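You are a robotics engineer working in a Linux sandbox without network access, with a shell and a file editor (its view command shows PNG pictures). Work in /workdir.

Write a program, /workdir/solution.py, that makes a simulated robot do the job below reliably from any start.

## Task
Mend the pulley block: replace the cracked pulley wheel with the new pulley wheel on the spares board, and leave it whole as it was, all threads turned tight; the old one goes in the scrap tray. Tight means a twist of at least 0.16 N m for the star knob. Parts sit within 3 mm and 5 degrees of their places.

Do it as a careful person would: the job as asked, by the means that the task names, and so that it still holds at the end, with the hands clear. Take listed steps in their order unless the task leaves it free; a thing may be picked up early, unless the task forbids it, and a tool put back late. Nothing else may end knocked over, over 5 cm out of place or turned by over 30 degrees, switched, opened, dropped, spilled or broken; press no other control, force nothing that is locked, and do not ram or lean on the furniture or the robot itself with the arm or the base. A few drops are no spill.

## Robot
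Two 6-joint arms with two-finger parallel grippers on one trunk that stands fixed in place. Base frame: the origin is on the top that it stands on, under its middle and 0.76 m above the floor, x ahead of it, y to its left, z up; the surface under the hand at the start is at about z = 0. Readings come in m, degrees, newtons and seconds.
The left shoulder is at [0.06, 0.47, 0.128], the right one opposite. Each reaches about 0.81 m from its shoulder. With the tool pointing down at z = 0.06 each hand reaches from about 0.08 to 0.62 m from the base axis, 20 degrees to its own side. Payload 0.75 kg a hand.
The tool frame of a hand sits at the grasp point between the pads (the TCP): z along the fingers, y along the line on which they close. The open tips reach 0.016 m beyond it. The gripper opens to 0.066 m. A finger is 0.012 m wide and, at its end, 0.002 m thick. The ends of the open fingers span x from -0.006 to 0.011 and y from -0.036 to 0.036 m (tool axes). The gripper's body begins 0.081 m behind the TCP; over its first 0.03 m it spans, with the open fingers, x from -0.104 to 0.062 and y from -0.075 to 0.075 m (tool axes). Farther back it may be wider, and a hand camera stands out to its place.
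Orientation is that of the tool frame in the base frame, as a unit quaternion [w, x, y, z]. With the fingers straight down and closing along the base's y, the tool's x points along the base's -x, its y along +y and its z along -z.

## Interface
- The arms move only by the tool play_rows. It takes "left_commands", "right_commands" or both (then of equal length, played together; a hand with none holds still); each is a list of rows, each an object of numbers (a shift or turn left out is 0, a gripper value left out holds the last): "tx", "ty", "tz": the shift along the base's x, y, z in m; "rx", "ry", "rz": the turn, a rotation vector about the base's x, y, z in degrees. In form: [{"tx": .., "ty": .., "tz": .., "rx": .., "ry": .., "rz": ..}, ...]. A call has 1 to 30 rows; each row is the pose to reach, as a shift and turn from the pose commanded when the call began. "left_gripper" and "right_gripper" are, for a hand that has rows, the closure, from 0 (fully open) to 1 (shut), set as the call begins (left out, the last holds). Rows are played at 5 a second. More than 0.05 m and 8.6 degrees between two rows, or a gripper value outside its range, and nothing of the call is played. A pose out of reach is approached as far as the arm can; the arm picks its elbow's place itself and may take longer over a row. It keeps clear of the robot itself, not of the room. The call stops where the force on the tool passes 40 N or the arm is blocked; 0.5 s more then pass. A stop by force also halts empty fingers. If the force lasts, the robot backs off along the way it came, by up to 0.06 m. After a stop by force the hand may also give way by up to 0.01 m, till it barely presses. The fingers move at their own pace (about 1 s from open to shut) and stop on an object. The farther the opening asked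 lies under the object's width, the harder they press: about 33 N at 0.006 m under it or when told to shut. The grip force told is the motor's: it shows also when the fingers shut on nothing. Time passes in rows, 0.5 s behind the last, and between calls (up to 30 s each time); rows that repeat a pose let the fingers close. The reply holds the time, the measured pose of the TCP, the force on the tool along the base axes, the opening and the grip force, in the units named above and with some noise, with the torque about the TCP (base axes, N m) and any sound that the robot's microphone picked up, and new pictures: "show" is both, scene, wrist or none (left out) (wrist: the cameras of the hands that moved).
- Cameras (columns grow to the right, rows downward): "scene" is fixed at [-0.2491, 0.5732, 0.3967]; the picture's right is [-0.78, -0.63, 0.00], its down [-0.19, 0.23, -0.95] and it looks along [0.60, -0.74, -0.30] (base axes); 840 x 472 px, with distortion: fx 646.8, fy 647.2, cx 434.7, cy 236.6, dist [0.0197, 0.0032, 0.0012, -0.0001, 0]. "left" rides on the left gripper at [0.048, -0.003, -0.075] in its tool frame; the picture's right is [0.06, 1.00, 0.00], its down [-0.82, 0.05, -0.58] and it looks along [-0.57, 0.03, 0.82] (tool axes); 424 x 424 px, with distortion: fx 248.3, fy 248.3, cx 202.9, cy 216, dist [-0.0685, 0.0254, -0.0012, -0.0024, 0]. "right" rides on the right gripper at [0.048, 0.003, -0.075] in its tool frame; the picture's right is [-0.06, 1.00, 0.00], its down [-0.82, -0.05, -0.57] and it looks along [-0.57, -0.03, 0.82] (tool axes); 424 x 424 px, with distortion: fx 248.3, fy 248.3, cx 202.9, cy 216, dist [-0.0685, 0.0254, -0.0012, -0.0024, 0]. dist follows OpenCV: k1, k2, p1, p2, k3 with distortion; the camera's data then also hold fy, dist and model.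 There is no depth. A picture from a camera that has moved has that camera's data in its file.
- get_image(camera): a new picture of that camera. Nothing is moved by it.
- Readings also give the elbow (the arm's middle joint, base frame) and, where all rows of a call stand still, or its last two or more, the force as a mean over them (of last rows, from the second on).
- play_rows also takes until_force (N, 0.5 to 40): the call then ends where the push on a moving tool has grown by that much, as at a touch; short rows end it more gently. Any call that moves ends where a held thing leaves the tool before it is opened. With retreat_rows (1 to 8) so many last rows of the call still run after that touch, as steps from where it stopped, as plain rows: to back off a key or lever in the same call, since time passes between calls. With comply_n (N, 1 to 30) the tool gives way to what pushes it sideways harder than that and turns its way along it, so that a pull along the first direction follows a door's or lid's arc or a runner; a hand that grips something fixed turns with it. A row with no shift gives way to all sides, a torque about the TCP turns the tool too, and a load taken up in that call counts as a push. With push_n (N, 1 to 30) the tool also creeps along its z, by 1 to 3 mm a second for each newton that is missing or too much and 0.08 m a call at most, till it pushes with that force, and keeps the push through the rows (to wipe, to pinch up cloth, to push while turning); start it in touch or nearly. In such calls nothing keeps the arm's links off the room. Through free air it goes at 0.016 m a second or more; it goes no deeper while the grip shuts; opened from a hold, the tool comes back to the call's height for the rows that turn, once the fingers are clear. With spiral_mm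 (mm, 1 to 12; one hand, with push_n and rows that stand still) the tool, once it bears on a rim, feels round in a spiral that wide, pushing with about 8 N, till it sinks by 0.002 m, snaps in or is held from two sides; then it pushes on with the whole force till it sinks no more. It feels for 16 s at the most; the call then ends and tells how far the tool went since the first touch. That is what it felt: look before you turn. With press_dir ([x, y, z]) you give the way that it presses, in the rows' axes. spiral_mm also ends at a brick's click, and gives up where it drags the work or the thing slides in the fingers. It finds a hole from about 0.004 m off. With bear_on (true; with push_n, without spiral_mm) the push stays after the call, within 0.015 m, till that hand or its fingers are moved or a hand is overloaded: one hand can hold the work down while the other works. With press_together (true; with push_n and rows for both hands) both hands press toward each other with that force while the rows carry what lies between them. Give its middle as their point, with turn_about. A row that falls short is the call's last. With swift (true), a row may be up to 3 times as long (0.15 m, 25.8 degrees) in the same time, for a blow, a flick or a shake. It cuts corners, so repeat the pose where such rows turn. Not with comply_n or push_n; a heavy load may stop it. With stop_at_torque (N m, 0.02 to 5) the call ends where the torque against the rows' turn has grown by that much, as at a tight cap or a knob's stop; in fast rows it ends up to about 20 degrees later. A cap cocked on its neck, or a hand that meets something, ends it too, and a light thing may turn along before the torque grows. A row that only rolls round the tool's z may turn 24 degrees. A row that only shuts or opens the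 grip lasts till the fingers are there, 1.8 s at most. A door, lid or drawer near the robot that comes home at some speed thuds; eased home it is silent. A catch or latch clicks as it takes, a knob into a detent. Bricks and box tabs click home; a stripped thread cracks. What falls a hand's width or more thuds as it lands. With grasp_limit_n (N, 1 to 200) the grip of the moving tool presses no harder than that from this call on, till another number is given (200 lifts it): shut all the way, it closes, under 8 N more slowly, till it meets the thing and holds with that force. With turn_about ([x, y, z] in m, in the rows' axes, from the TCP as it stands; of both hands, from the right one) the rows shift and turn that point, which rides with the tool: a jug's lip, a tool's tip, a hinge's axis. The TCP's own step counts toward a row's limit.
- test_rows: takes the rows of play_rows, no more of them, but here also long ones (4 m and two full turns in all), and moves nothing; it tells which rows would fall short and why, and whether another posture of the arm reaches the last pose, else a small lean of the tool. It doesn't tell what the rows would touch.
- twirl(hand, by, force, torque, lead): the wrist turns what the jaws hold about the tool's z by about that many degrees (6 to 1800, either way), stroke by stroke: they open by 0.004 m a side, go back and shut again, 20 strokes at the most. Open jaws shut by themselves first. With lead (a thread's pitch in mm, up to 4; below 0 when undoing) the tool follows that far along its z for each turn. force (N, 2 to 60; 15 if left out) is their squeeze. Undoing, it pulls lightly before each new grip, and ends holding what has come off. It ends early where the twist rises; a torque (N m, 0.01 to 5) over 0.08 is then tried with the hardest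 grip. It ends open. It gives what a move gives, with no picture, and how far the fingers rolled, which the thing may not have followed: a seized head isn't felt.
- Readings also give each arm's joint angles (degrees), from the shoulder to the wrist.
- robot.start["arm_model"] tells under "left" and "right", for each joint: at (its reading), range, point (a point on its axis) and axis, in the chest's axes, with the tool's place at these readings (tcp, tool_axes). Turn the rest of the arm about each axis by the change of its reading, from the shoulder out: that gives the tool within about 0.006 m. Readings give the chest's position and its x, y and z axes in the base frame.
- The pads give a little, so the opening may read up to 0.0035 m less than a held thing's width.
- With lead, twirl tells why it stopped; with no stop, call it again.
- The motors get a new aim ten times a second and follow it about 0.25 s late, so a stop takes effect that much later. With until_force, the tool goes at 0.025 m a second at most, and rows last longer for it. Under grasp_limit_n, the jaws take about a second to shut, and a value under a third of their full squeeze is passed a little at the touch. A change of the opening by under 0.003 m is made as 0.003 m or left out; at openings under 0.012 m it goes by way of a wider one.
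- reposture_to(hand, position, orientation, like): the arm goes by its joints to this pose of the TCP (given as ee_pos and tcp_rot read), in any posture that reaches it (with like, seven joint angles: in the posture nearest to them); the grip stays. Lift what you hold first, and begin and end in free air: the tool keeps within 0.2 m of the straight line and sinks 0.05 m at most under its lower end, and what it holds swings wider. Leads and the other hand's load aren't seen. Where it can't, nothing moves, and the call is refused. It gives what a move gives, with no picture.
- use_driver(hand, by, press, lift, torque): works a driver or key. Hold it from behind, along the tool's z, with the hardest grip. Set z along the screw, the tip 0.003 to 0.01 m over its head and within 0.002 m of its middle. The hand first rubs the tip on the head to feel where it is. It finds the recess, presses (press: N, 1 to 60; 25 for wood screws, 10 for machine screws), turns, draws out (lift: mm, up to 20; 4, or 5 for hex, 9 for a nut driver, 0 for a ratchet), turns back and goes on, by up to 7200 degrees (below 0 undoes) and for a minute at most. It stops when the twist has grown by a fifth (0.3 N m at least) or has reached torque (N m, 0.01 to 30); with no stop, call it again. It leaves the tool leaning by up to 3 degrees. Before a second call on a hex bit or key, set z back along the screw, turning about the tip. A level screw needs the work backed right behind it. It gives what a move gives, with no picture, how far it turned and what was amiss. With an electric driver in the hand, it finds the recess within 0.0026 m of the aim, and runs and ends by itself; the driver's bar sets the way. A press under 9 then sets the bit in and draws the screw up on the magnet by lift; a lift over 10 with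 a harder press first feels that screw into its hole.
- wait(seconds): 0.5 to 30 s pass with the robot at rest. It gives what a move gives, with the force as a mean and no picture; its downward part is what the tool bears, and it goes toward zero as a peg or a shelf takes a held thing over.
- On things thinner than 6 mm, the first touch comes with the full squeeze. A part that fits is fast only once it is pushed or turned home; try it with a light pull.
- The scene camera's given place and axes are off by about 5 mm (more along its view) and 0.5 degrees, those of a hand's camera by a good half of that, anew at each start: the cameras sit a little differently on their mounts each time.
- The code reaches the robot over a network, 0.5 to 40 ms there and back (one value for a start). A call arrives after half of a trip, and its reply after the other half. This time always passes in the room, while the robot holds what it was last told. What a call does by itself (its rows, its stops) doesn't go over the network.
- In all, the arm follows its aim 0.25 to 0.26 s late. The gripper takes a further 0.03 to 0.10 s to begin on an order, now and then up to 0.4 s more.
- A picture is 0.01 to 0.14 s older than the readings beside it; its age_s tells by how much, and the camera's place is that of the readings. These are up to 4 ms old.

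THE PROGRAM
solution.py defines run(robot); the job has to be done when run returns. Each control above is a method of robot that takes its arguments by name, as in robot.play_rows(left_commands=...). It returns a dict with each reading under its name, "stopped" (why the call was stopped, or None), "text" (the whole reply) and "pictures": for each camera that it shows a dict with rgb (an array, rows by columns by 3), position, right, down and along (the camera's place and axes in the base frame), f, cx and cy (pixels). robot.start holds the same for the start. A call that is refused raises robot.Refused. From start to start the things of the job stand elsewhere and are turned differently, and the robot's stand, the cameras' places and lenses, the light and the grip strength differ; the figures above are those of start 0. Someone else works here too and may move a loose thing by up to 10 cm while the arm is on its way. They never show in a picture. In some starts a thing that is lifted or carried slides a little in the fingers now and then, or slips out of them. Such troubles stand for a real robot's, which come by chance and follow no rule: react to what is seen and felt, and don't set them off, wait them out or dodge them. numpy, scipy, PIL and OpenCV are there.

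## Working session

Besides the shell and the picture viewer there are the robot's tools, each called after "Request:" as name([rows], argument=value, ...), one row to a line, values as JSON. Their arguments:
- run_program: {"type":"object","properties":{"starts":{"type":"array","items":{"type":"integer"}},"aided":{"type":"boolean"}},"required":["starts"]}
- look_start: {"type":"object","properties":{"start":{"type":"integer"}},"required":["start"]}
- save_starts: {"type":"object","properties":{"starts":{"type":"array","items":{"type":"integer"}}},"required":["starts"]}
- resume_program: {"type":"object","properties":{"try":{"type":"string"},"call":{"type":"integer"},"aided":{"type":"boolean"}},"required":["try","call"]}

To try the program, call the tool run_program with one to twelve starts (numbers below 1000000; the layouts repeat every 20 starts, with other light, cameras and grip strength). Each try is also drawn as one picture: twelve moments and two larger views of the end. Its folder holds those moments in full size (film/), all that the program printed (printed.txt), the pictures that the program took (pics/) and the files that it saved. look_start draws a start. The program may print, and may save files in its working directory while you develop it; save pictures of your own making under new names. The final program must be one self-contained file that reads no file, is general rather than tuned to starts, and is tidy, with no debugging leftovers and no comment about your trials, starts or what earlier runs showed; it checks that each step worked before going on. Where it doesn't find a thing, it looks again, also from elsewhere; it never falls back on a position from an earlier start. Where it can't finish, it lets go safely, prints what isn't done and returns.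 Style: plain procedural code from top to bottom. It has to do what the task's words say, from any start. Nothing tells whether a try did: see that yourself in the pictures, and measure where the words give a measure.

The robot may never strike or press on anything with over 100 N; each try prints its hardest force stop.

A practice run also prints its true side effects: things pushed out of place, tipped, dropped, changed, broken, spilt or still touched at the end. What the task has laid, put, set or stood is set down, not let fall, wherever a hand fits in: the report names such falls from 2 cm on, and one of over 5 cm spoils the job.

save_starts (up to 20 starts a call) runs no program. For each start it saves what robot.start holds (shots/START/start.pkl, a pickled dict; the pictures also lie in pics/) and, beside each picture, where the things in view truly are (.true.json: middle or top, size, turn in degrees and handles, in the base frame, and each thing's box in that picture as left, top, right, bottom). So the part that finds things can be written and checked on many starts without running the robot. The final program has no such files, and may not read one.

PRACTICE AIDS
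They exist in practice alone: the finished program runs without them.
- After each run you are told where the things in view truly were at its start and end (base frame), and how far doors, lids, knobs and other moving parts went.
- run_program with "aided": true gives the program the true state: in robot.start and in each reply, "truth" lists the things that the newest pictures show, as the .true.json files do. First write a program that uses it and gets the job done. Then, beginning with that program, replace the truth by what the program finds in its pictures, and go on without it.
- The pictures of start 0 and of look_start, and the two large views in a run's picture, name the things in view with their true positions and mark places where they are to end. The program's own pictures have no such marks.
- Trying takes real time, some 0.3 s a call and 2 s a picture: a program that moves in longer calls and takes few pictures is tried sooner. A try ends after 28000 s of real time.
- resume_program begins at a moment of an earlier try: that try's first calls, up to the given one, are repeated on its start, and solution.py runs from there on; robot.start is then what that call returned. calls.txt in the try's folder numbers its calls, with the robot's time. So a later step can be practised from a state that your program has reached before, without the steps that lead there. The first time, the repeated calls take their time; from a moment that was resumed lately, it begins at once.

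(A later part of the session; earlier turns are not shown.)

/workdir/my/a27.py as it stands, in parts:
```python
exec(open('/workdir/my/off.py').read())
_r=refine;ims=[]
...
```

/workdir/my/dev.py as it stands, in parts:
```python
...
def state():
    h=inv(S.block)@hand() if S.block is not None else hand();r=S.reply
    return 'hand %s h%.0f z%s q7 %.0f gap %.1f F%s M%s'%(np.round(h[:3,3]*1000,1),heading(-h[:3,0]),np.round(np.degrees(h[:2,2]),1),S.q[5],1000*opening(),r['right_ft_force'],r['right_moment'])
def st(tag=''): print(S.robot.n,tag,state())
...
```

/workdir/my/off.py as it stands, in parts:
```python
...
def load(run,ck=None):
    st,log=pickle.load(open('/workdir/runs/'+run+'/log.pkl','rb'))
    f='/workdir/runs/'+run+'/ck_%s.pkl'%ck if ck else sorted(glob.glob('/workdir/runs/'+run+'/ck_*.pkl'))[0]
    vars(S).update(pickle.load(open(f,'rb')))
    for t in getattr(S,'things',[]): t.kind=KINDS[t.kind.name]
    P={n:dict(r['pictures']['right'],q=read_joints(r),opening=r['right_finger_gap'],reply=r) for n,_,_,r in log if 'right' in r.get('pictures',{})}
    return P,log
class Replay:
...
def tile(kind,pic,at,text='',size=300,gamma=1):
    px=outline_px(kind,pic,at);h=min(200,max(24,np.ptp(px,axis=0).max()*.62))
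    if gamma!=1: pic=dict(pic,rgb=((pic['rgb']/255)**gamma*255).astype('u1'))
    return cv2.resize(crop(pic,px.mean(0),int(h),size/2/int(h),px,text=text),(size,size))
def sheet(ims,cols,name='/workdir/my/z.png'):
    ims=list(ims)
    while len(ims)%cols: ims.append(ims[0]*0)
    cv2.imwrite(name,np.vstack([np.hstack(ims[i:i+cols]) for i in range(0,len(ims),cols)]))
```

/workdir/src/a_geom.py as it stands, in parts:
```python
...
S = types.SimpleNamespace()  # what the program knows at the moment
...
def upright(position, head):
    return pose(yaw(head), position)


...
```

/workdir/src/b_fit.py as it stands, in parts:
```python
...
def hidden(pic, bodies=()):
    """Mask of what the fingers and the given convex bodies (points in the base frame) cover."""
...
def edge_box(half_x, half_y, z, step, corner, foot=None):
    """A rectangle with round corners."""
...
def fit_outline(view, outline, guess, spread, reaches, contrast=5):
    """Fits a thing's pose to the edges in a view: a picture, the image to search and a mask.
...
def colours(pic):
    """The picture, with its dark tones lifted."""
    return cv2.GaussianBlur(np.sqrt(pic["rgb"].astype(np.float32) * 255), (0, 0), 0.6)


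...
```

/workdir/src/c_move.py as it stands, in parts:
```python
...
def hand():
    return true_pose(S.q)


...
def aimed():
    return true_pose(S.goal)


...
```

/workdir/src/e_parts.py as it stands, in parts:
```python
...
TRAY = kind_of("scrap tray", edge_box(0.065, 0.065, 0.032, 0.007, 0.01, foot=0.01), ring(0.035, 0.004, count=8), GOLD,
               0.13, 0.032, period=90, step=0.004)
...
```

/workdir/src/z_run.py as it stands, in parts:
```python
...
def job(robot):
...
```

Request:
run_program(starts=[2], aided=true)

```text
start 2: the program ran to its end; ended at 542 s after 260 calls; force stops 0; side effects: pb cover is still touched; picture: runs/011_start2/film.png
truly, at the start (base frame, m): pulley bracket middle [0.19, -0.08, 0.038], turned -93.0 degrees; pulley wheel middle [0.193, -0.03, 0.031], turned -93.0 degrees; nylon washer middle [0.193, -0.03, 0.062], turned -93.0 degrees; brass spacer middle [0.188, -0.13, 0.046], turned -93.0 degrees; pulley wheel middle [0.299, -0.332, 0.018], turned 107.0 degrees; nylon washer middle [0.188, -0.13, 0.062], turned -93.0 degrees; cover plate middle [0.19, -0.08, 0.054], turned -93.0 degrees; star knob middle [0.193, -0.03, 0.079], turned -93.0 degrees; star knob middle [0.188, -0.13, 0.079], turned -93.0 degrees; cracked pulley wheel middle [0.188, -0.13, 0.031], turned -93.0 degrees; scrap top [0.2, 0.132, 0.004], turned -101.0 degrees; pulley block leaflet middle [0.506, -0.012, 0.133], turned -110.0 degrees; scrap tray middle [0.2, 0.132, 0.016], turned -101.0 degrees; spares board middle [0.319, -0.392, 0.011], turned -75.0 degrees
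truly, at the end (base frame, m): pulley bracket middle [0.188, -0.082, 0.038], turned -93.0 degrees; brass spacer middle [0.191, -0.033, 0.046], turned -93.0 degrees; pulley wheel middle [0.191, -0.033, 0.031], turned -93.0 degrees; nylon washer middle [0.285, -0.16, 0.004], turned -93.0 degrees; brass spacer middle [0.185, -0.132, 0.046], turned -93.0 degrees; pulley wheel middle [0.299, -0.332, 0.018], turned 107.0 degrees; nylon washer middle [0.29, -0.111, 0.004], turned -93.0 degrees; cover plate middle [0.189, -0.085, 0.084], turned -93.0 degrees; star knob middle [0.29, -0.051, 0.013], turned -63.0 degrees; star knob middle [0.084, -0.136, 0.013], turned -3.0 degrees; cracked pulley wheel middle [0.185, -0.132, 0.031], turned -93.0 degrees; scrap top [0.2, 0.132, 0.004], turned -101.0 degrees; scrap tray middle [0.2, 0.132, 0.016], turned -101.0 degrees; pulley block leaflet middle [0.506, -0.012, 0.133], turned -110.0 degrees; tee shirt middle [0.486, 0.36, 0.022], its own corners (two of the hem, then the upper outer ends) [[0.741, 0.246, 0.003], [0.741, 0.408, 0.009], [0.396, 0.455, 0.035], [0.385, 0.253, 0.046]], the middle of its top edge [0.265, 0.364, 0.008], 34% lying open; spares board middle [0.319, -0.392, 0.011], turned -75.0 degrees
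70.1 -101.    19. ] h0 z[ 0.5 -0.1] q7 -37 gap 22.3 F[1.8, 1.2, 15.3] M[-0.3, 0.36, -0.05]
   245 grip(0.0313) -> None hand [ -70.6 -101.9   17.1] h0 z[ 0.5 -0.3] q7 -37 gap 31.0 F[3.1, 2.6, 11.1] M[-0.25, 0.31, -0.01]
   246 creep(0.02913, 0.004) -> 0.002299 hand [ -72.  -100.6   26.8] h0 z[0.  0.2] q7 -37 gap 31.3 F[-0.5, -2.2, -8.0] M[0.22, -0.21, -0.02]
  246 > locate(washer)
   248 find(washer, pic, <[ 290.7 -158.9    0. ] y87 t0.0>, 0.02, 12) -> <[ 290.5 -158.8   -0.1] y87 t0.0> 53 0.88 true-est [-5.5 -1.2  0.1] yaw -93.0 tilt 0
248 > take_off(cover plate)
 248 > take(cover plate)
  248 > sight_block()
   250 track_block(pic, 8) -> True <[192.9 -81.3   0. ] y87 t0.0> true ([0.188, -0.082, 0.038], -93.0, 0)
  250 > try_to_take(cover plate, 87.06, 0)
   251 grip(0.0508) -> None hand [-50.5   0.6 162. ] h-0 z[ 0.1 -0.1] q7 -21 gap 51.3 F[3.0, 7.1, -1.4] M[0.16, -0.15, 0.02]
   253 track_block(pic, 1) -> True <[193.1 -81.2   0. ] y87 t0.0> true ([0.188, -0.082, 0.038], -93.0, 0)
   255 settle(<[193.3 -78.2  80.3] y-93 t180.0>) -> None hand [ 3.3  0.1 79.7] h-0 z[ 0.3 -0.2] q7 -19 gap 51.3 F[1.8, 2.3, 5.3] M[-0.22, 0.13, 0.02]
   256 creep(0.0693, 0.002) -> 0.0004964 hand [ 4.3 -0.1 69.8] h-0 z[ 0.  -0.2] q7 -19 gap 51.3 F[0.4, 2.5, 3.9] M[-0.25, 0.08, 0.01]
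   257 grip(0) -> None hand [ 4.5  0.3 69.6] h-0 z[0.2 0. ] q7 -19 gap 33.1 F[-0.5, 1.7, 8.5] M[-0.05, 0.08, 0.0]
   258 creep(0.1036) -> 0.004145 hand [ 3.3  0.9 99.5] h0 z[-0.6  0.2] q7 -19 gap 33.1 F[0.1, 0.9, -7.4] M[0.24, -0.04, -0.03]
Traceback (most recent call last):
  File "solution.py", line 1452, in run
    try: experiment(robot)
         ~~~~~~~~~~^^^^^^^
  File "solution.py", line 1456, in experiment
    def experiment(robot): job(robot)
                           ~~~^^^^^^^
  File "solution.py", line 1369, in job
    take_off(part)
    ~~~~~~~~^^^^^^
  File "solution.py", line 1424, in g
    try: r=f(*a,**k)
           ~^^^^^^^^
  File "solution.py", line 1340, in take_off
    take(part)
    ~~~~^^^^^^
  File "solution.py", line 1424, in g
    try: r=f(*a,**k)
           ~^^^^^^^^
  File "solution.py", line 1082, in take
    if try_to_take(part, grasp_heading(part, wanted), lean):
       ~~~~~~~~~~~^^^^^^^^^^^^^^^^^^^^^^^^^^^^^^^^^^^^^^^^^
  File "solution.py", line 1424, in g
    try: r=f(*a,**k)
           ~^^^^^^^^
  File "solution.py", line 1068, in try_to_take
    raise Trouble("the %s is stuck" % kind.name)
<run_path>.Trouble: the cover plate is stuck

calls 260 real 387 sim 541.8
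```

```bash
cd /workdir && cut -c1-190 runs/011_start2/printed.txt | sed -n '1,60p;118,215p'
```

```text
29 survey_block() -> [..] 12 views cal [-0.    0.13 -0.56  0.47 -0.94  3.18  0.   -0.06 -0.23  1.31  1.25  0.   -1.69 -2.61 -0.16 -0.11  0.03  0.1 ] fingers True lag [-0.09 -1.17 -0.57 -0.09
29 cracked_side([..]) -> -0.05 
29 > search(new wheel, [ 0.23 -0.35  0.  ])
 31 find(new wheel, pic, <[ 225.4 -348.3    0. ] y0 t0.0>, 0.2, 180, 0.0024, 0.4) -> <[ 307.9 -328.5   -0. ] y-0 t0.0> 47 0.44 true-est [-8.9 -3.5  8. ] yaw 107.0 tilt 18
 33 find(new wheel, pic, <[ 307.9 -328.5   -0. ] y-0 t0.0>, 0.02, 12) -> <[ 306.8 -333.5    8. ] y1 t18.0> 108 1.00 true-est [-7.  -1.5  0.5] yaw 107.0 tilt 18
33 > search(scrap tray, [0.2  0.12 0.  ])
 35 find(scrap tray, pic, <[195.4 121.7   0. ] y0 t0.0>, 0.2, 180, 0.0064, 0.4) -> <[204.6 137.  -10. ] y-10 t3.3> 70 0.83 true-est [-4.8 -4.1 10. ] yaw -101.0 tilt 0
 37 find(scrap tray, pic, <[204.6 137.  -10. ] y-10 t3.3>, 0.02, 12) -> <[204.6 136.1  -9.8] y-11 t3.4> 68 0.81 true-est [-4.7 -3.2  9.9] yaw -101.0 tilt 0
37 > take_off(star knob)
 37 > unscrew(star knob)
  37 > sight_block()
   39 track_block(pic, 8) -> True <[195.8 -78.3   0. ] y87 t0.0> true ([0.19, -0.08, 0.038], -93.0, 0)
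  39 > grip_knob(star knob, 150)
   40 grip(0.0552) -> None hand [-50.1  -0.8 158.9] h0 z[ 0. -0.] q7 -22 gap 55.0 F[4.1, 12.2, 2.5] M[-0.22, 0.14, -0.06]
   42 find(star knob, pic, <[ 193.6 -128.3   66.5] y87 t0.0>, 0.007, 30) -> <[ 193.  -128.1   66.6] y118 t0.1> 65 0.86 true-est [-5.  -1.9 -0.3] yaw -93.0 tilt 0
   45 settle(<[ 193.  -128.1   85.8] y118 t180.0>, 0.0006) -> None hand [-50.1   0.5  86.9] h-150 z[-0.1  0.4] q7 128 gap 55.0 F[2.0, 1.8, 5.8] M[-0.22, 0.11, -0.02]
   46 grip(0) -> None hand [-50.2   0.   85.9] h-150 z[-0.1  0.1] q7 128 gap 36.6 F[-0.6, -3.4, 4.0] M[0.3, -0.07, -0.04]
  47 turn_knob(star knob, 30, 5) -> 29.37 hand [-50.2  -0.1  86. ] h-120 z[-0.2 -0.2] q7 99 gap 36.6 F[0.8, 0.0, 7.7] M[-0.33, 0.27, -0.1]
  48 turn_knob(star knob, 248, 20) -> 248.1 hand [-50.1   0.4  86.6] h128 z[-0.1 -0.1] q7 -150 gap 36.4 F[-0.2, -3.4, -0.5] M[0.07, 0.22, -0.14]
  48 > grip_knob(star knob, 150)
   49 grip(0.0552) -> None hand [-49.2   0.3  86.7] h128 z[0.1 0. ] q7 -150 gap 55.5 F[0.4, 2.2, -0.2] M[-0.28, -0.01, -0.03]
   51 find(star knob, pic, <[ 193.  -128.1   67.5] y35 t0.0>, 0.007, 30) -> <[ 192.8 -127.7   67.8] y35 t0.0> 65 0.86 true-est [-4.8 -2.3 -0.6] yaw -175.0 tilt 0
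   52 settle(<[ 192.8 -127.7   86.8] y95 t180.0>, 0.0006) -> None hand [-50.3  -0.4  86.5] h-173 z[0.2 0.1] q7 150 gap 55.5 F[1.0, -0.1, 3.1] M[0.09, -0.03, 0.04]
   53 grip(0) -> None hand [-50.4  -0.2  86.4] h-173 z[0.2 0.1] q7 150 gap 36.4 F[0.0, -3.5, 4.2] M[0.24, -0.01, -0.01]
  54 turn_knob(star knob, 300.6, 20) -> 299.7 hand [-50.1   0.1  87.3] h128 z[-0.  -0.2] q7 -149 gap 36.4 F[-0.8, -6.8, -8.3] M[0.38, 0.08, -0.12]
  54 > grip_knob(star knob, 150)
   55 grip(0.0552) -> None hand [-50.    0.9  87.6] h128 z[-0.   0.1] q7 -150 gap 55.4 F[-1.1, -4.9, -4.1] M[0.24, -0.18, 0.01]
   57 find(star knob, pic, <[ 192.8 -127.7   68.5] y-25 t0.0>, 0.007, 30) -> <[ 192.8 -127.5   68.9] y-25 t0.0> 67 0.88 true-est [-4.8 -2.5 -0.6] yaw 125.0 tilt 0
   58 settle(<[ 192.8 -127.5   87.8] y95 t180.0>, 0.0006) -> None hand [-49.7   0.4  88.3] h-172 z[0.1 0.3] q7 150 gap 55.4 F[1.0, 1.5, 5.8] M[-0.25, 0.14, -0.06]
   59 grip(0) -> None hand [-50.3  -0.   87. ] h-172 z[-0.3 -0.1] q7 151 gap 36.3 F[2.4, 2.8, 9.4] M[-0.23, 0.24, -0.04]
  60 turn_knob(star knob, 300.5, 20) -> 300.4 hand [-50.4  -0.3  88.1] h128 z[-0.2 -0.1] q7 -150 gap 36.3 F[-0.7, -2.8, -6.2] M[0.24, -0.14, -0.04]
  60 > grip_knob(star knob, 150)
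   61 grip(0.0552) -> None hand [-50.2  -0.1  88.2] h128 z[-0.1  0. ] q7 -150 gap 55.4 F[1.2, 1.6, -1.8] M[-0.17, -0.03, -0.03]
   63 find(star knob, pic, <[ 192.8 -127.5   69.5] y-85 t0.0>, 0.007, 30) -> <[ 192.8 -127.5   69.9] y-85 t0.0> 66 0.87 true-est [-4.8 -2.5 -0.7] yaw 65.0 tilt 0
   64 settle(<[ 192.8 -127.5   88.8] y95 t180.0>, 0.0006) -> None hand [-50.    0.   89.1] h-172 z[-0.1  0.1] q7 150 gap 55.4 F[1.5, 0.4, 3.7] M[-0.09, 0.1, 0.01]
   65 grip(0) -> None hand [-49.7  -0.   88.5] h-172 z[ 0.  -0.1] q7 150 gap 36.4 F[1.5, 3.4, 7.7] M[-0.2, 0.14, 0.02]
  66 turn_knob(star knob, 300.2, 20) -> 299.9 hand [-50.1  -0.7  89.4] h128 z[ 0.  -0.3] q7 -150 gap 36.4 F[-0.9, -2.0, -4.1] M[0.16, -0.14, -0.02]
  66 > grip_knob(star knob, 150)
   67 grip(0.0552) -> None hand [-49.6  -0.6  89.4] h128 z[ 0.1 -0.1] q7 -150 gap 55.4 F[2.1, 5.7, 0.7] M[-0.26, 0.01, 0.02]
   69 find(star knob, pic, <[ 192.8 -127.5   70.6] y-145 t0.0>, 0.007, 30) -> <[ 192.9 -127.6   71.1] y-145 t0.0> 67 0.88 true-est [-4.9 -2.4 -0.8] yaw 5.0 tilt 0
   70 settle(<[ 192.9 -127.6   89.9] y95 t180.0>, 0.0006) -> None hand [-50.2   0.1  89.8] h-172 z[-0.  -0.2] q7 151 gap 55.4 F[0.5, 1.6, 4.3] M[0.0, 0.11, 0.0]
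   71 grip(0) -> None hand [-50.3  -0.1  89.1] h-172 z[-0.2 -0.2] q7 151 gap 36.3 F[0.5, -2.9, 3.8] M[0.25, -0.05, -0.03]
  72 turn_knob(star knob, 300.4, 20) -> 300.3 hand [-50.2  -0.1  89.9] h128 z[ 0. -0.] q7 -150 gap 36.3 F[0.4, -0.1, -8.7] M[0.28, -0.03, -0.06]
  72 > grip_knob(star knob, 150)
   73 grip(0.0552) -> None hand [-50.2   0.1  90.1] h128 z[-0.1 -0.2] q7 -149 gap 55.4 F[1.7, 4.3, -1.1] M[0.03, 0.02, -0.02]
   75 find(star knob, pic, <[ 192.9 -127.6   71.6] y155 t0.0>, 0.007, 30) -> <[ 192.9 -127.7   72.1] y155 t0.0> 65 0.86 true-est [-4.9 -2.3 -0.8] yaw -55.0 tilt 0
   78 settle(<[ 192.9 -127.7   90.9] y95 t180.0>, 0.0006) -> None hand [-50.1  -0.5  90.8] h-172 z[-0.1  0.2] q7 150 gap 55.4 F[1.0, 2.1, 4.8] M[-0.21, 0.14, 0.0]
   79 grip(0) -> None hand [-50.4  -0.1  90.2] h-172 z[-0.1  0.1] q7 150 gap 36.4 F[0.3, 0.1, 7.0] M[-0.01, 0.02, 0.03]
  80 turn_knob(star knob, 300.4, 20) -> 299.6 hand [-50.1  -0.2  91.1] h127 z[-0.2 -0.1] q7 -149 gap 36.3 F[-1.0, -6.5, -7.5] M[0.45, 0.12, -0.09]
  80 > grip_knob(star knob, 150)
   81 grip(0.0552) -> None hand [-49.8   0.4  91.2] h128 z[-0.1 -0.2] q7 -150 gap 55.4 F[0.1, 1.0, -1.1] M[-0.07, 0.09, -0.03]
   83 find(star knob, pic, <[ 192.9 -127.7   72.7] y95 t0.0>, 0.007, 30) -> <[ 192.9 -127.7   73.1] y95 t0.0> 69 0.91 true-est [-4.9 -2.3 -0.9] yaw -115.0 tilt 0
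   84 settle(<[ 192.9 -127.7   92. ] y95 t180.0>, 0.0006) -> None hand [-50.1   0.5  91.7] h-173 z[0.1 0. ] q7 151 gap 55.4 F[-0.1, 1.8, 4.3] M[-0.23, 0.11, -0.01]
   85 grip(0) -> None hand [-50.3   0.1  91.3] h-173 z[-0.  0.] q7 151 gap 36.4 F[0.7, -0.1, 6.1] M[0.04, 0.03, -0.02]
  86 turn_knob(star knob, 300.9, 20) -> 300.9 hand [-50.1  -0.   92.2] h128 z[-0.1 -0.1] q7 -150 gap 36.3 F[-0.4, -2.8, -4.6] M[0.14, -0.18, -0.04]
   87 creep(0.0977, 0.002) -> 0.004467 hand [-51.9   1.7  93.2] h128 z[-0.8  0.2] q7 -150 gap 36.3 F[-3.3, -6.3, -21.2] M[0.26, -0.09, -0.04]
   88 creep(0.0922, 0.002) -> -0.0001725 hand [-52.2   1.4  92. ] h128 z[-0.8  0.2] q7 -150 gap 36.3 F[-0.3, -1.7, 15.2] M[-0.33, 0.18, -0.05]
  88 comes_off() -> False hand [-52.2   1.4  92. ] h128 z[-0.8  0.2] q7 -150 gap 36.3 F[-0.3, -1.7, 15.2] M[-0.33, 0.18, -0.05]
  88 > grip_knob(star knob, 150)
   89 grip(0.0552) -> None hand [-49.5   0.6  91.1] h128 z[-0.1 -0.1] q7 -150 gap 55.4 F[0.9, 2.0, 4.5] M[-0.17, 0.09, -0.01]
   159 find(star knob, pic, <[196.2 -29.8  70.6] y-141 t0.0>, 0.007, 30) -> <[196.2 -29.7  71. ] y-141 t0.0> 64 0.84 true-est [-4.2 -2.3 -0.7] yaw 9.0 tilt 0
   162 settle(<[196.2 -29.7  89.9] y99 t180.0>, 0.0006) -> None hand [50.6  0.4 89.6] h-167 z[-0.1  0.2] q7 150 gap 55.5 F[0.5, 1.7, 3.7] M[-0.21, 0.14, -0.01]
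   163 grip(0) -> None hand [50.9 -0.  89.2] h-167 z[-0.  -0.1] q7 150 gap 36.4 F[-0.3, -1.6, 4.4] M[0.21, 0.06, -0.01]
  164 turn_knob(star knob, 300.1, 20) -> 300.5 hand [50.1 -1.4 89.7] h133 z[-0.1 -0.3] q7 -150 gap 36.3 F[1.3, 1.8, -2.5] M[-0.21, -0.11, -0.01]
  164 > grip_knob(star knob, 150)
   165 grip(0.0552) -> None hand [50.5 -0.6 90. ] h133 z[-0.  -0.1] q7 -150 gap 55.4 F[-0.4, -0.1, 0.1] M[0.16, -0.1, 0.03]
   167 find(star knob, pic, <[196.2 -29.7  71.7] y160 t0.0>, 0.007, 30) -> <[196.1 -30.1  72.1] y160 t0.0> 70 0.92 true-est [-4.1 -1.9 -0.9] yaw -51.0 tilt 0
   168 settle(<[196.1 -30.1  91. ] y100 t180.0>, 0.0006) -> None hand [49.9 -0.3 92.1] h-167 z[ 0.2 -0.1] q7 150 gap 55.4 F[1.8, 2.7, 4.5] M[-0.22, 0.09, 0.02]
   169 grip(0) -> None hand [49.5 -0.1 90.7] h-167 z[-0.1 -0.2] q7 150 gap 36.6 F[4.6, 8.1, 11.5] M[-0.23, 0.3, 0.01]
  170 turn_knob(star knob, 299.8, 20) -> 299.5 hand [49.8 -0.2 91.9] h132 z[0. 0.] q7 -150 gap 36.4 F[-1.5, -5.5, -5.6] M[0.27, -0.03, -0.1]
  170 > grip_knob(star knob, 150)
   171 grip(0.0552) -> None hand [49.2  0.2 92.2] h133 z[-0.2  0.1] q7 -150 gap 55.5 F[-3.0, -8.6, -3.2] M[0.27, -0.03, -0.07]
   173 find(star knob, pic, <[196.1 -30.1  72.7] y99 t0.0>, 0.007, 30) -> <[196.  -30.   73.2] y99 t0.0> 63 0.83 true-est [-4. -2. -1.] yaw -111.0 tilt 0
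   175 settle(<[196. -30.  92.] y99 t180.0>, 0.0006) -> None hand [50.1  0.2 92.6] h-168 z[-0.  -0.1] q7 151 gap 55.5 F[1.3, 2.5, 4.8] M[-0.19, 0.13, 0.01]
   176 grip(0) -> None hand [49.8 -0.3 90.3] h-168 z[-0.2 -0.2] q7 151 gap 36.2 F[2.5, 6.6, 12.0] M[-0.29, 0.07, -0.01]
  177 turn_knob(star knob, 300.5, 20) -> 300.9 hand [49.8 -0.6 91.1] h133 z[-0.2 -0.2] q7 -150 gap 36.2 F[-3.4, -8.5, -4.9] M[0.25, -0.13, -0.03]
   178 creep(0.09663, 0.002) -> 0.005131 hand [49.1  0.4 91.5] h133 z[-0.6  0. ] q7 -150 gap 36.2 F[-1.0, -4.6, -16.4] M[0.02, -0.02, 0.03]
   179 creep(0.09113, 0.002) -> 6.809e-05 hand [49.1  0.3 91.2] h133 z[-0.6  0. ] q7 -150 gap 36.2 F[0.4, 0.7, 10.8] M[-0.35, 0.02, -0.01]
  179 comes_off() -> False hand [49.1  0.3 91.2] h133 z[-0.6  0. ] q7 -150 gap 36.2 F[0.4, 0.7, 10.8] M[-0.35, 0.02, -0.01]
  179 > grip_knob(star knob, 150)
   180 grip(0.0552) -> None hand [49.9  0.1 90.7] h133 z[-0.2  0. ] q7 -150 gap 55.0 F[-0.1, 1.8, 4.4] M[-0.25, -0.03, 0.01]
   182 find(star knob, pic, <[196.  -30.   73.7] y40 t0.0>, 0.007, 30) -> <[195.3 -30.5  74.2] y39 t0.0> 66 0.87 true-est [-4.3 -2.5 -1. ] yaw -171.0 tilt 0
   185 settle(<[195.3 -30.5  93. ] y99 t180.0>, 0.0006) -> None hand [50.   0.6 94.2] h-168 z[ 0.2 -0.1] q7 151 gap 55.0 F[0.8, 2.5, 4.4] M[-0.23, 0.17, -0.02]
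   186 grip(0) -> None hand [49.6 -0.1 92.1] h-168 z[-0.2 -0.1] q7 151 gap 36.4 F[2.0, 4.2, 11.0] M[-0.34, 0.11, 0.03]
  187 turn_knob(star knob, 300.7, 20) -> 300.8 hand [49.4 -0.1 92.6] h133 z[-0.2 -0.2] q7 -150 gap 36.3 F[-2.9, -8.7, -3.7] M[0.24, -0.14, -0.01]
   188 creep(0.09814, 0.002) -> 0.003096 hand [49.8 -0.1 95. ] h133 z[-0.3 -0.1] q7 -150 gap 36.3 F[-0.4, -2.8, -7.9] M[0.22, -0.1, 0.01]
   189 creep(0.09264, 0.002) -> 0.0001348 hand [50.3 -0.7 92.8] h133 z[ 0.1 -0.2] q7 -150 gap 36.3 F[1.3, 5.1, 8.5] M[-0.24, -0.03, 0.02]
  189 comes_off() -> False hand [50.3 -0.7 92.8] h133 z[ 0.1 -0.2] q7 -150 gap 36.3 F[1.3, 5.1, 8.5] M[-0.24, -0.03, 0.02]
  189 > grip_knob(star knob, 150)
   190 grip(0.0552) -> None hand [50.  -0.6 91.5] h133 z[-0.1 -0.3] q7 -150 gap 55.4 F[0.7, 0.0, 3.6] M[0.08, 0.0, -0.07]
   192 find(star knob, pic, <[195.3 -30.5  74.8] y-20 t0.0>, 0.007, 30) -> <[195.1 -30.1  74.7] y-21 t0.0> 63 0.83 true-est [-4.1 -1.9 -0.5] yaw 129.0 tilt 0
   194 settle(<[195.1 -30.1  94.1] y99 t180.0>, 0.0006) -> None hand [49.5 -0.  94.7] h-168 z[ 0.2 -0.2] q7 151 gap 55.4 F[0.6, 3.3, 5.2] M[-0.24, 0.14, -0.02]
   195 grip(0) -> None hand [49.4 -0.1 93.2] h-168 z[-0.  -0.1] q7 151 gap 36.6 F[2.6, 6.6, 10.1] M[-0.31, 0.02, 0.01]
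  196 turn_knob(star knob, 300.7, 20) -> 301.1 hand [49.7 -0.3 94.7] h133 z[-0.1 -0.2] q7 -150 gap 36.4 F[-1.4, -6.2, -3.2] M[0.1, -0.09, 0.03]
   197 creep(0.1002, 0.002) -> 0.002204 hand [50.   0.1 97.9] h133 z[-0.3 -0.1] q7 -150 gap 36.4 F[-0.5, -1.3, -8.1] M[0.29, -0.06, 0.01]
  197 comes_off() -> True hand [50.   0.1 97.9] h133 z[-0.3 -0.1] q7 -150 gap 36.4 F[-0.5, -1.3, -8.1] M[0.29, -0.06, 0.01]
  198 creep(0.1099, 0.003) -> 0.002673 hand [ 50.8   0.5 107.3] h133 z[-0.3 -0.1] q7 -150 gap 36.4 F[-0.5, -1.1, -8.1] M[0.26, -0.06, 0.03]
   199 find(star knob, pic, <[194.7 -29.1  88.9] y-140 t0.1>, 0.008, 6) -> <[194.8 -28.9  88.8] y-140 t0.1> 59 0.95 true-est [-4.8 -2.1 -0.6] yaw 70.0 tilt 0
  199 check_hold(star knob) -> pic <[ 0.2 -0.1 18.8] y-180 t179.8>
 199 > park(star knob)
  199 free_spot(star knob) -> <[295. -50.   0.] y87 t0.0> 
   202 find(star knob, pic, <[294.8 -48.6  51.1] y87 t0.3>, 0.008, 6) -> <[294.8 -48.6  51.1] y87 t0.3> 60 0.97 true-est [-4.9 -1.4  0.1] yaw -63.0 tilt 0
  202 check_hold(star knob) -> pic <[ 0.2 -0.1 18.9] y-180 t179.8>
  202 > lower(star knob, <[295.  -49.8  18.9] y-93 t179.8>, 0)
   204 creep(0.01735, 0.002) -> 0.001557 hand [  35.9 -101.1   18.9] h0 z[0.2 0.3] q7 -30 gap 36.4 F[1.6, 3.1, 11.4] M[-0.26, 0.12, 0.0]
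   205 grip(0.0454) -> None hand [  35.6 -100.3   17.4] h0 z[0.  0.5] q7 -30 gap 45.1 F[-3.7, -4.3, 5.5] M[0.17, -0.25, -0.08]
   206 creep(0.04688, 0.004) -> 0.004033 hand [  35.4 -101.4   42.8] h0 z[-0.4  0.2] q7 -30 gap 45.4 F[-0.5, -1.8, -6.4] M[0.3, -0.06, -0.02]
  206 > locate(star knob)
   208 find(star knob, pic, <[295.2 -50.1   0. ] y87 t0.0>, 0.02, 30) -> <[294.9 -49.8  -0.2] y87 t0.0> 68 0.89 true-est [-4.9 -1.1  0.5] yaw -63.0 tilt 0
208 > take_off(washer)
 208 > take(washer)
  208 > sight_block()
   210 track_block(pic, 8) -> True <[192.9 -81.2   0. ] y87 t0.0> true ([0.188, -0.082, 0.038], -93.0, 0)
  210 > try_to_take(washer, 87.05, 0)
   211 grip(0.0308) -> None hand [-49.7   0.9 166. ] h-0 z[ 0.7 -0.2] q7 -21 gap 30.4 F[4.1, 11.3, 1.6] M[-0.13, -0.05, 0.05]
   213 track_block(pic, 1) -> True <[193.  -81.3   0. ] y87 t0.0> true ([0.188, -0.082, 0.038], -93.0, 0)
   216 settle(<[ 190.7 -128.3   88.3] y-93 t180.0>) -> None hand [-46.6   0.3  88.7] h-0 z[0.1 0. ] q7 -21 gap 30.4 F[0.2, 2.1, 5.4] M[-0.23, 0.17, -0.05]
   217 creep(0.0773, 0.002) -> 0.0002988 hand [-47.6   0.8  77.6] h-0 z[-0.   0.1] q7 -21 gap 30.4 F[1.3, 0.9, 4.2] M[-0.23, 0.16, -0.02]
   218 grip(0) -> None hand [-47.9   0.7  76.8] h-0 z[-0.1  0. ] q7 -21 gap 22.3 F[0.1, -1.5, 5.4] M[0.13, -0.04, -0.08]
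   219 creep(0.1028) -> -0.0001613 hand [-47.1   0.6 102.9] h-0 z[0.2 0.1] q7 -21 gap 22.3 F[0.4, -0.7, -7.2] M[0.24, -0.14, 0.04]
   220 find(washer, pic, <[ 190.  -130.1   84.5] y87 t0.3>, 0.008, 6) -> None 33 0.73
  220 check_hold(washer) -> pic <[ 2.  -0.  18.8] y180 t179.9>
 220 > park(washer)
  220 free_spot(washer) -> <[ 295. -110.    0.] y87 t0.0> 
   222 find(washer, pic, <[ 296.2 -111.    50.2] y87 t0.2>, 0.008, 6) -> <[ 296.2 -111.2   50.3] y87 t0.2> 33 0.73 true-est [-5.2 -0.8 -0.3] yaw -93.0 tilt 0
  222 check_hold(washer) -> pic <[ 2.2 -0.  18.7] y180 t179.9>
  222 > lower(washer, <[ 295.1 -107.8   18.7] y-93 t179.9>, 0)
   224 creep(0.01723, 0.002) -> 0.001472 hand [ -21.6 -103.9   18.7] h-0 z[ 0.2 -0.1] q7 -33 gap 22.3 F[4.3, 5.6, 15.8] M[-0.4, 0.18, -0.01]
   225 grip(0.0313) -> None hand [ -22.3 -103.    17.2] h-0 z[0.1 0.2] q7 -34 gap 30.9 F[1.0, 3.1, 11.1] M[-0.29, -0.03, -0.02]
   226 creep(0.02917, 0.004) -> 0.002889 hand [ -22.  -103.    26.3] h-0 z[-0.3  0.3] q7 -33 gap 31.3 F[0.0, -0.6, -7.3] M[0.29, -0.11, -0.03]
  226 > locate(washer)
   228 find(washer, pic, <[ 295.7 -110.    -0. ] y87 t0.0>, 0.02, 12) -> <[ 295.7 -110.2   -0.1] y87 t0.0> 53 0.88 true-est [-5.7 -0.8  0.1] yaw -93.0 tilt 0
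228 > take_off(washer)
 228 > take(washer)
  228 > sight_block()
   230 track_block(pic, 8) -> True <[193. -81.   0.] y87 t0.0> true ([0.188, -0.082, 0.038], -93.0, 0)
  230 > try_to_take(washer, 87.14, 0)
   231 grip(0.0308) -> None hand [-51.9   1.  161.1] h-0 z[0.2 0.1] q7 -21 gap 31.3 F[4.1, 9.4, 0.7] M[-0.04, -0.06, 0.01]
   233 track_block(pic, 1) -> True <[193.2 -81.    0. ] y87 t0.0> true ([0.188, -0.082, 0.038], -93.0, 0)
   235 settle(<[195.8 -28.1  88.3] y-93 t180.0>) -> None hand [53.3  0.3 88.5] h-0 z[0.2 0.2] q7 -18 gap 31.3 F[0.8, 2.3, 4.4] M[-0.23, 0.18, -0.01]
   236 creep(0.0773, 0.002) -> -0.0003018 hand [52.2  0.8 77. ] h-0 z[0.2 0.2] q7 -18 gap 31.3 F[1.4, 2.6, 5.6] M[-0.21, 0.14, -0.03]
   237 grip(0) -> None hand [52.4  0.3 76.8] h-0 z[0.4 0. ] q7 -18 gap 22.3 F[1.4, 2.3, 9.4] M[-0.31, 0.17, 0.03]
   238 creep(0.1028) -> 0.005109 hand [52.   0.7 97.7] h0 z[-0.4 -0. ] q7 -17 gap 22.3 F[-1.4, -2.4, -6.7] M[0.25, -0.1, 0.01]
   240 find(washer, pic, <[195.8 -30.8  81.5] y87 t0.6>, 0.008, 6) -> <[195.9 -31.5  81.5] y87 t0.6> 33 0.72 true-est [-4.9 -0.6 -0.5] yaw -93.0 tilt 1
  240 check_hold(washer) -> pic <[ 3.3 -0.1 18.9] y-180 t179.6>
 240 > park(washer)
  240 free_spot(washer) -> <[ 290. -160.    0.] y87 t0.0> 
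   242 find(washer, pic, <[ 290.4 -160.2   52.3] y87 t0.1>, 0.008, 6) -> <[ 290.4 -160.    52.2] y87 t0.1> 35 0.78 true-est [-5.4 -1.  -0.2] yaw -93.0 tilt 0
  242 check_hold(washer) -> pic <[ 3.1 -0.1 19. ] y-180 t179.6>
  242 > lower(washer, <[ 290.1 -157.    19. ] y-93 t179.6>, 0)
   244 creep(0.01749, 0.002) -> 0.001545 hand [ -70.1 -101.    19. ] h0 z[ 0.5 -0.1] q7 -37 gap 22.3 F[1.8, 1.2, 15.3] M[-0.3, 0.36, -0.05]
   245 grip(0.0313) -> None hand [ -70.6 -101.9   17.1] h0 z[ 0.5 -0.3] q7 -37 gap 31.0 F[3.1, 2.6, 11.1] M[-0.25, 0.31, -0.01]
   246 creep(0.02913, 0.004) -> 0.002299 hand [ -72.  -100.6   26.8] h0 z[0.  0.2] q7 -37 gap 31.3 F[-0.5, -2.2, -8.0] M[0.22, -0.21, -0.02]
  246 > locate(washer)
   248 find(washer, pic, <[ 290.7 -158.9    0. ] y87 t0.0>, 0.02, 12) -> <[ 290.5 -158.8   -0.1] y87 t0.0> 53 0.88 true-est [-5.5 -1.2  0.1] yaw -93.0 tilt 0
248 > take_off(cover plate)
 248 > take(cover plate)
  248 > sight_block()
```

```bash
cd /workdir && cat > my/a28.py <<'E'
exec(open('/workdir/my/off.py').read())
import io,contextlib
st,log=pickle.load(open('/workdir/runs/011_start2/log.pkl','rb'))
_play=play
def play(path,free=True,**k):
    q0=S.q.copy();g0=S.goal.copy();r=_play(path,free,**k);n=S.robot.n
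    if n in (87,88,178,188,189,197,198,206,217,219,226,236,238,246,256,258,259,260):
        print(n,'dgoal',S.goal-g0,'moved',S.q-q0,'err',S.q-S.goal,'aim-q',S.aim-S.q,'sides',S.sides,'dz %.1f'%(1000*(hand()[2,3]-aimed()[2,3])),S.reply['right_ft_force'])
    return r
try: job(Replay(st,log))
except Exception as e: print(repr(e))
print(S.lag,S.q)
E
python3 my/a28.py
```

```text
87 dgoal [ 0.   -0.37 -0.49 -0.    0.86  0.  ] moved [ 0.14  0.02 -0.24  0.07  1.03 -0.16] err [ 0.18  0.47  0.3  -0.09  0.09  0.12] aim-q [-0.11 -2.46  0.04  0.2  -1.87 -0.33] sides [ 1.   -1.   -1.   -1.    1.   -0.99] dz -4.5 [-3.3, -6.3, -21.2]
88 dgoal [-0.    0.43  0.58  0.   -1.01 -0.  ] moved [-0.07  0.05  0.18 -0.   -0.24 -0.06] err [ 0.12  0.1  -0.09 -0.1   0.86  0.05] aim-q [-0.05 -0.24  1.32  0.21 -2.82 -0.27] sides [ 1.    1.    1.   -0.99 -1.   -1.  ] dz -0.2 [-0.3, -1.7, 15.2]
178 dgoal [ 0.   -0.2  -0.39  0.    0.59  0.  ] moved [ 0.05  0.05 -0.15  0.13  0.49 -0.1 ] err [ 0.09  0.47  0.26 -0.19 -0.17 -0.12] aim-q [ 0.02 -3.02  0.58  0.34 -1.92 -0.14] sides [ 1. -1. -1. -1.  1. -1.] dz -5.1 [-1.0, -4.6, -16.4]
188 dgoal [ 0.   -0.23 -0.45  0.    0.67  0.  ] moved [-0.02 -0.02 -0.44  0.09  0.54 -0.06] err [ 0.06  0.3   0.14 -0.23 -0.19 -0.08] aim-q [ 0.04 -2.88  0.72  0.37 -1.87 -0.19] sides [ 1. -1. -1. -1.  1. -1.] dz -3.1 [-0.4, -2.8, -7.9]
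189 dgoal [-0.    0.31  0.6   0.   -0.91 -0.  ] moved [-0.07 -0.01  0.47  0.03 -0.87  0.14] err [-0.01 -0.02  0.01 -0.19 -0.15  0.06] aim-q [ 0.11 -0.5   1.55  0.34 -1.98 -0.34] sides [ 1.    1.    1.   -0.99 -1.   -1.  ] dz 0.1 [1.3, 5.1, 8.5]
197 dgoal [ 0.   -0.28 -0.56  0.    0.83  0.  ] moved [ 0.06 -0.03 -0.6   0.02  0.8  -0.07] err [ 0.09  0.28 -0.01 -0.23 -0.03 -0.26] aim-q [ 0.   -2.79  0.58  0.41 -1.93 -0.11] sides [ 1.   -1.   -1.   -1.    1.   -0.99] dz -2.2 [-0.5, -1.3, -8.1]
198 dgoal [ 0.   -0.5  -1.14 -0.    1.64  0.  ] moved [ 0.07 -0.35 -1.29  0.01  1.64  0.05] err [ 0.16  0.43 -0.15 -0.22 -0.03 -0.22] aim-q [-0.07 -2.97  0.77  0.41 -1.94 -0.15] sides [ 1.   -1.   -1.   -1.    1.   -0.98] dz -2.7 [-0.5, -1.1, -8.1]
206 dgoal [ 0.   -2.36 -2.02 -0.    4.38  0.01] moved [ 0.04 -1.86 -2.05 -0.44  4.14  0.03] err [-0.04  0.4   0.14 -0.15 -0.26 -0.02] aim-q [ 0.36 -2.21 -0.58 -0.87 -0.15  0.86] sides [-1.   -1.   -1.    0.94  1.    0.94] dz -4.0 [-0.5, -1.8, -6.4]
217 dgoal [ 0.    0.94  1.07  0.   -2.01  0.  ] moved [ 0.01  0.82  1.24  0.05 -1.96 -0.  ] err [ 0.04 -0.13  0.11  0.11  0.07  0.28] aim-q [ 0.56  0.66  0.14 -0.99 -0.6   0.78] sides [ 1.    1.    1.   -0.99 -1.    1.  ] dz 0.3 [1.3, 0.9, 4.2]
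219 dgoal [-0.   -2.07 -2.59  0.    4.66 -0.  ] moved [-0.04 -2.17 -2.6   0.14  4.47 -0.13] err [ 0.03 -0.19  0.21  0.13 -0.23  0.07] aim-q [ 0.57 -1.34 -0.71 -0.98 -0.07  0.91] sides [ 1.   -1.   -1.   -0.96  1.    0.98] dz 0.2 [0.4, -0.7, -7.2]
226 dgoal [-0.   -1.16 -0.71  0.    1.87 -0.  ] moved [ 0.08 -0.64 -0.96 -0.17  1.98  0.16] err [-0.06  0.31  0.12  0.14 -0.18  0.01] aim-q [ 0.46 -2.04 -0.34 -0.98 -0.55  0.96] sides [-0.84 -1.   -1.   -0.97  1.   -0.61] dz -2.9 [0.0, -0.6, -7.3]
236 dgoal [ 0.    0.68  1.11  0.   -1.79  0.  ] moved [ 0.05  0.44  1.61 -0.06 -2.15  0.08] err [-0.02 -0.28  0.52  0.22 -0.43 -0.11] aim-q [ 0.55  0.62 -0.25 -1.18 -0.04  0.98] sides [ 1.    1.    1.   -0.98 -1.    1.  ] dz -0.3 [1.4, 2.6, 5.6]
238 dgoal [-0.   -1.48 -2.71  0.    4.19 -0.  ] moved [ 0.13 -0.84 -2.82 -0.24  4.44  0.17] err [ 0.1   0.3   0.53 -0.13 -0.45  0.09] aim-q [ 0.42 -1.9  -1.02 -0.81  0.35  0.71] sides [ 1.   -1.   -1.   -0.96  1.    0.99] dz -5.1 [-1.4, -2.4, -6.7]
246 dgoal [ 0.   -1.28 -0.69 -0.    1.98  0.01] moved [-0.01 -1.   -0.69  0.13  2.37 -0.1 ] err [-0.05  0.37 -0.05 -0.08  0.08 -0.03] aim-q [ 0.44 -1.72 -0.43 -0.85 -0.63  1.05] sides [-1.   -1.   -1.    0.94  1.   -0.88] dz -2.3 [-0.5, -2.2, -8.0]
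256 dgoal [ 0.    0.86  1.01  0.   -1.87  0.  ] moved [ 0.02  1.1   0.39 -0.01 -1.24  0.04] err [ 0.11  0.15 -0.34 -0.16  0.15  0.23] aim-q [ 0.34  0.37  0.42 -0.65 -0.59  0.71] sides [ 1.    1.    1.   -0.98 -1.    1.  ] dz 0.5 [0.4, 2.5, 3.9]
258 dgoal [-0.   -2.48 -3.39  0.    5.87 -0.  ] moved [ 0.03 -1.94 -3.27  0.01  5.98 -0.18] err [ 0.09  0.66 -0.12  0.07  0.09 -0.07] aim-q [ 0.35 -2.05 -0.56 -0.84 -0.17  0.92] sides [ 1.   -1.   -1.   -0.96  1.    0.98] dz -4.1 [0.1, 0.9, -7.4]
259 dgoal [-0. -0.  0.  0. -0. -0.] moved [-0.08 -0.09  0.06 -0.   -0.23 -0.08] err [ 0.01  0.57 -0.06  0.07 -0.14 -0.15] aim-q [ 0.35 -0.13 -0.62 -0.84 -0.13  0.84] sides [ 0.3   1.   -1.   -0.94  0.01  0.3 ] dz -3.8 [-0.5, -3.4, -1.3]
260 dgoal [-0. -0.  0.  0. -0. -0.] moved [-0.14 -0.03 -0.03 -0.17  0.26 -0.08] err [-0.12  0.54 -0.09 -0.1   0.13 -0.23] aim-q [ 0.56 -0.1  -0.59 -0.67 -0.2   1.08] sides [ 1.    1.   -1.   -0.93  1.    1.  ] dz -3.4 [-2.0, -7.5, -2.0]
Trouble('the cover plate is stuck')
[-0.09 -1.05 -0.47  0.17  0.08 -0.14  0.11  0.92  0.43  0.11  0.2   0.22 -0.25 -0.11 -5.13  0.62  0.68  0.07] [ 71.1   14.64  95.98  -0.58  71.46 -19.39]
```

```bash
cd /workdir && cat > my/a29.py <<'E'
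exec(open('/workdir/my/off.py').read())
P,log=load('011_start2','37')
ims=[];at=upright([.2046,.1335,0],-11)
for n in (35,37,17,27):
    ims.append(tile(TRAY,P[n],at,size=700))
sheet(ims,2)
E
python3 my/a29.py
```

```text
(no output)
```

View /workdir/my/z.png

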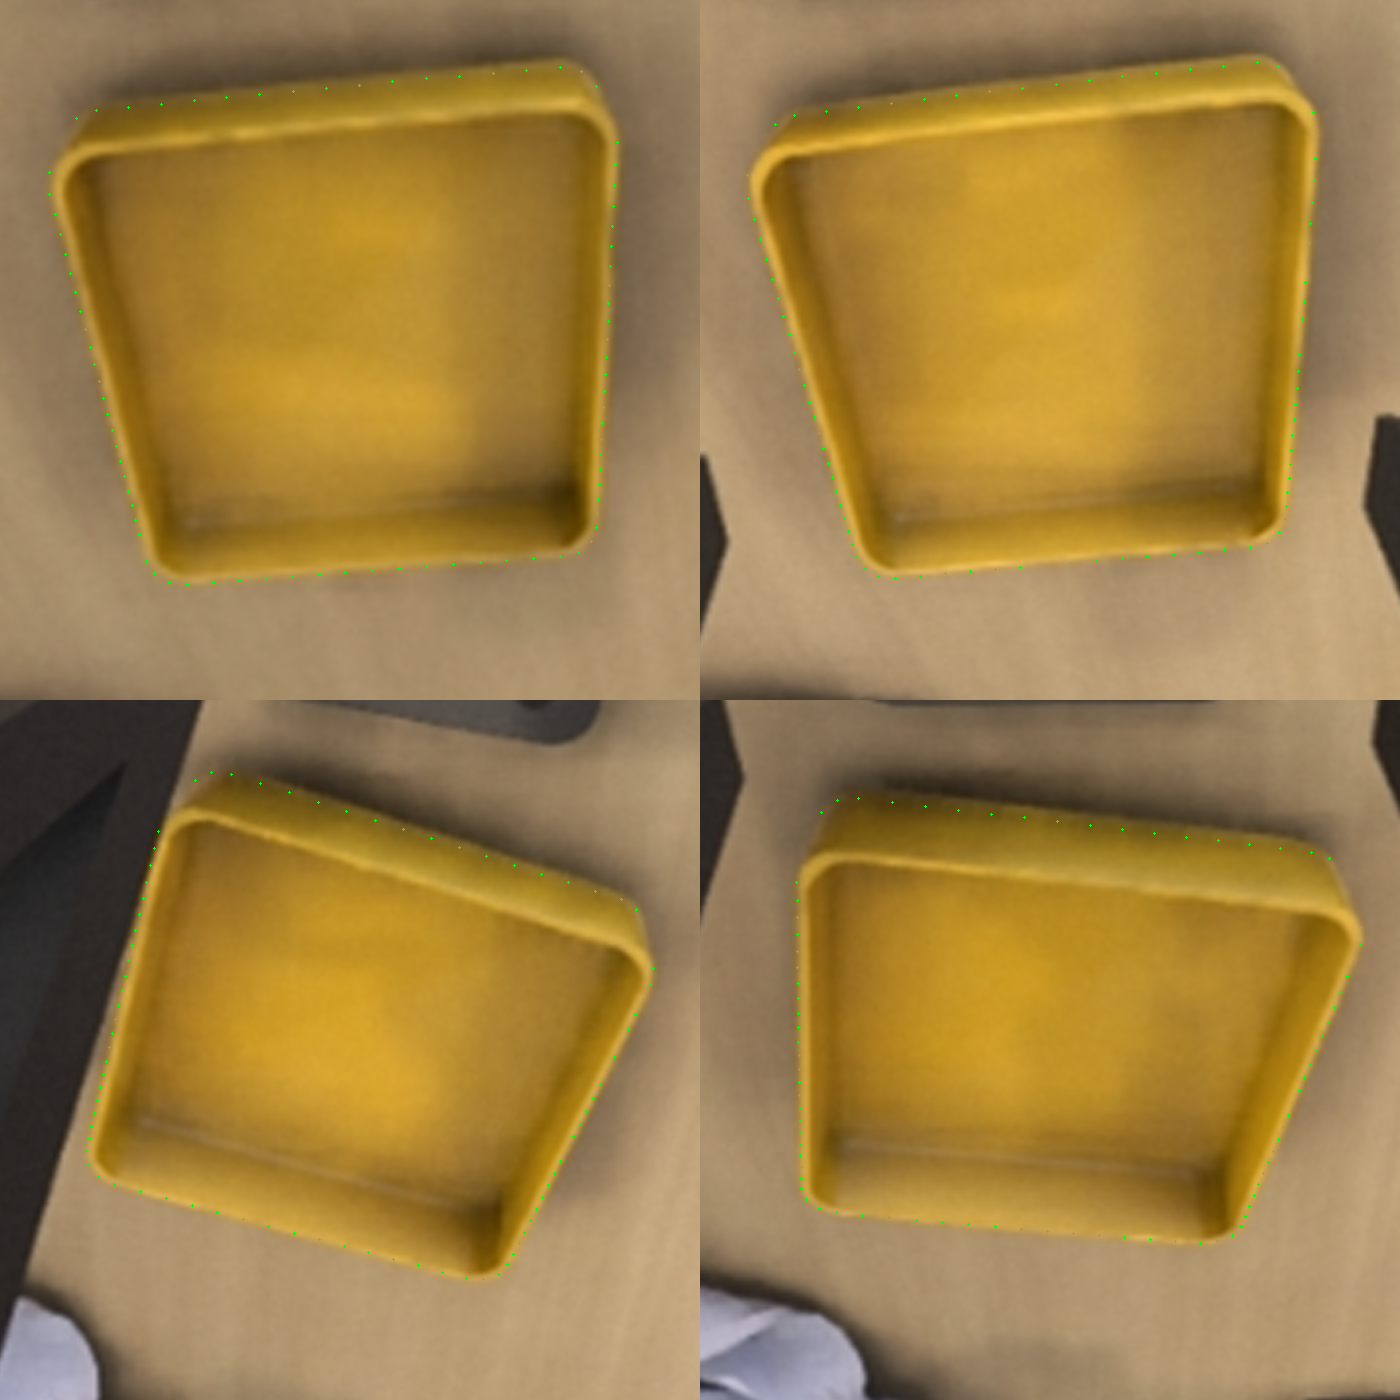

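```bash
cd /workdir && cat > my/a29.py <<'E'
exec(open('/workdir/my/off.py').read())
P,log=load('011_start2','37')
at=upright([.2046,.1335,0],-11);V=[(P[n],colours(P[n]),hidden(P[n])) for n in (35,37,17,27)];R=[]
for h in (.063,.064,.0645,.065,.0655):
  for top in (.026,.028,.03,.032):
    for foot in (0,.003,.006):
      for c in (.008,.011):
        o=edge_box(h,h,top,.007,c,foot=foot);fs=[fit_outline(v,o,at,[1,1,.1,.1,.1,1],(4,3,2,2)) for v in V]
        R.append((sum(f.share for f in fs)/4,h,top,foot,c,[round(f.share,2) for f in fs]))
for r in sorted(R)[::-1][:8]: print(r)
E
python3 my/a29.py
```

```text
(0.875, 0.063, 0.03, 0, 0.011, [0.94, 0.96, 0.8, 0.8])
(0.8571428571428572, 0.063, 0.03, 0, 0.008, [0.92, 0.9, 0.8, 0.81])
(0.8035714285714286, 0.063, 0.03, 0.003, 0.011, [0.89, 0.83, 0.75, 0.74])
(0.7678571428571428, 0.063, 0.03, 0.003, 0.008, [0.86, 0.77, 0.71, 0.73])
(0.7648809523809523, 0.063, 0.03, 0.006, 0.011, [0.82, 0.77, 0.69, 0.77])
(0.7559523809523809, 0.063, 0.032, 0, 0.011, [0.7, 0.69, 0.76, 0.87])
(0.75, 0.063, 0.032, 0.003, 0.011, [0.74, 0.65, 0.76, 0.85])
(0.7053571428571429, 0.063, 0.032, 0.003, 0.008, [0.68, 0.64, 0.71, 0.79])
```

```bash
cd /workdir && sed -i 's/for h in (.063,.064,.0645,.065,.0655)/for h in (.0615,.062,.0625,.063)/; s/(.026,.028,.03,.032)/(.029,.03,.031,.032)/; s/(0,.003,.006)/(0,.002)/' my/a29.py && python3 my/a29.py
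```

```text
(0.9077380952380952, 0.0625, 0.032, 0, 0.011, [0.96, 0.96, 0.85, 0.86])
(0.8898809523809523, 0.063, 0.031, 0, 0.011, [0.94, 0.9, 0.83, 0.88])
(0.8839285714285714, 0.0625, 0.032, 0.002, 0.011, [0.96, 0.88, 0.85, 0.85])
(0.8809523809523809, 0.0625, 0.031, 0, 0.008, [0.94, 0.89, 0.88, 0.81])
(0.8779761904761905, 0.0625, 0.032, 0, 0.008, [0.9, 0.93, 0.86, 0.82])
(0.875, 0.063, 0.03, 0, 0.011, [0.94, 0.96, 0.8, 0.8])
(0.875, 0.0625, 0.032, 0.002, 0.008, [0.93, 0.9, 0.83, 0.83])
(0.8720238095238095, 0.0625, 0.031, 0, 0.011, [0.96, 0.95, 0.79, 0.79])
```

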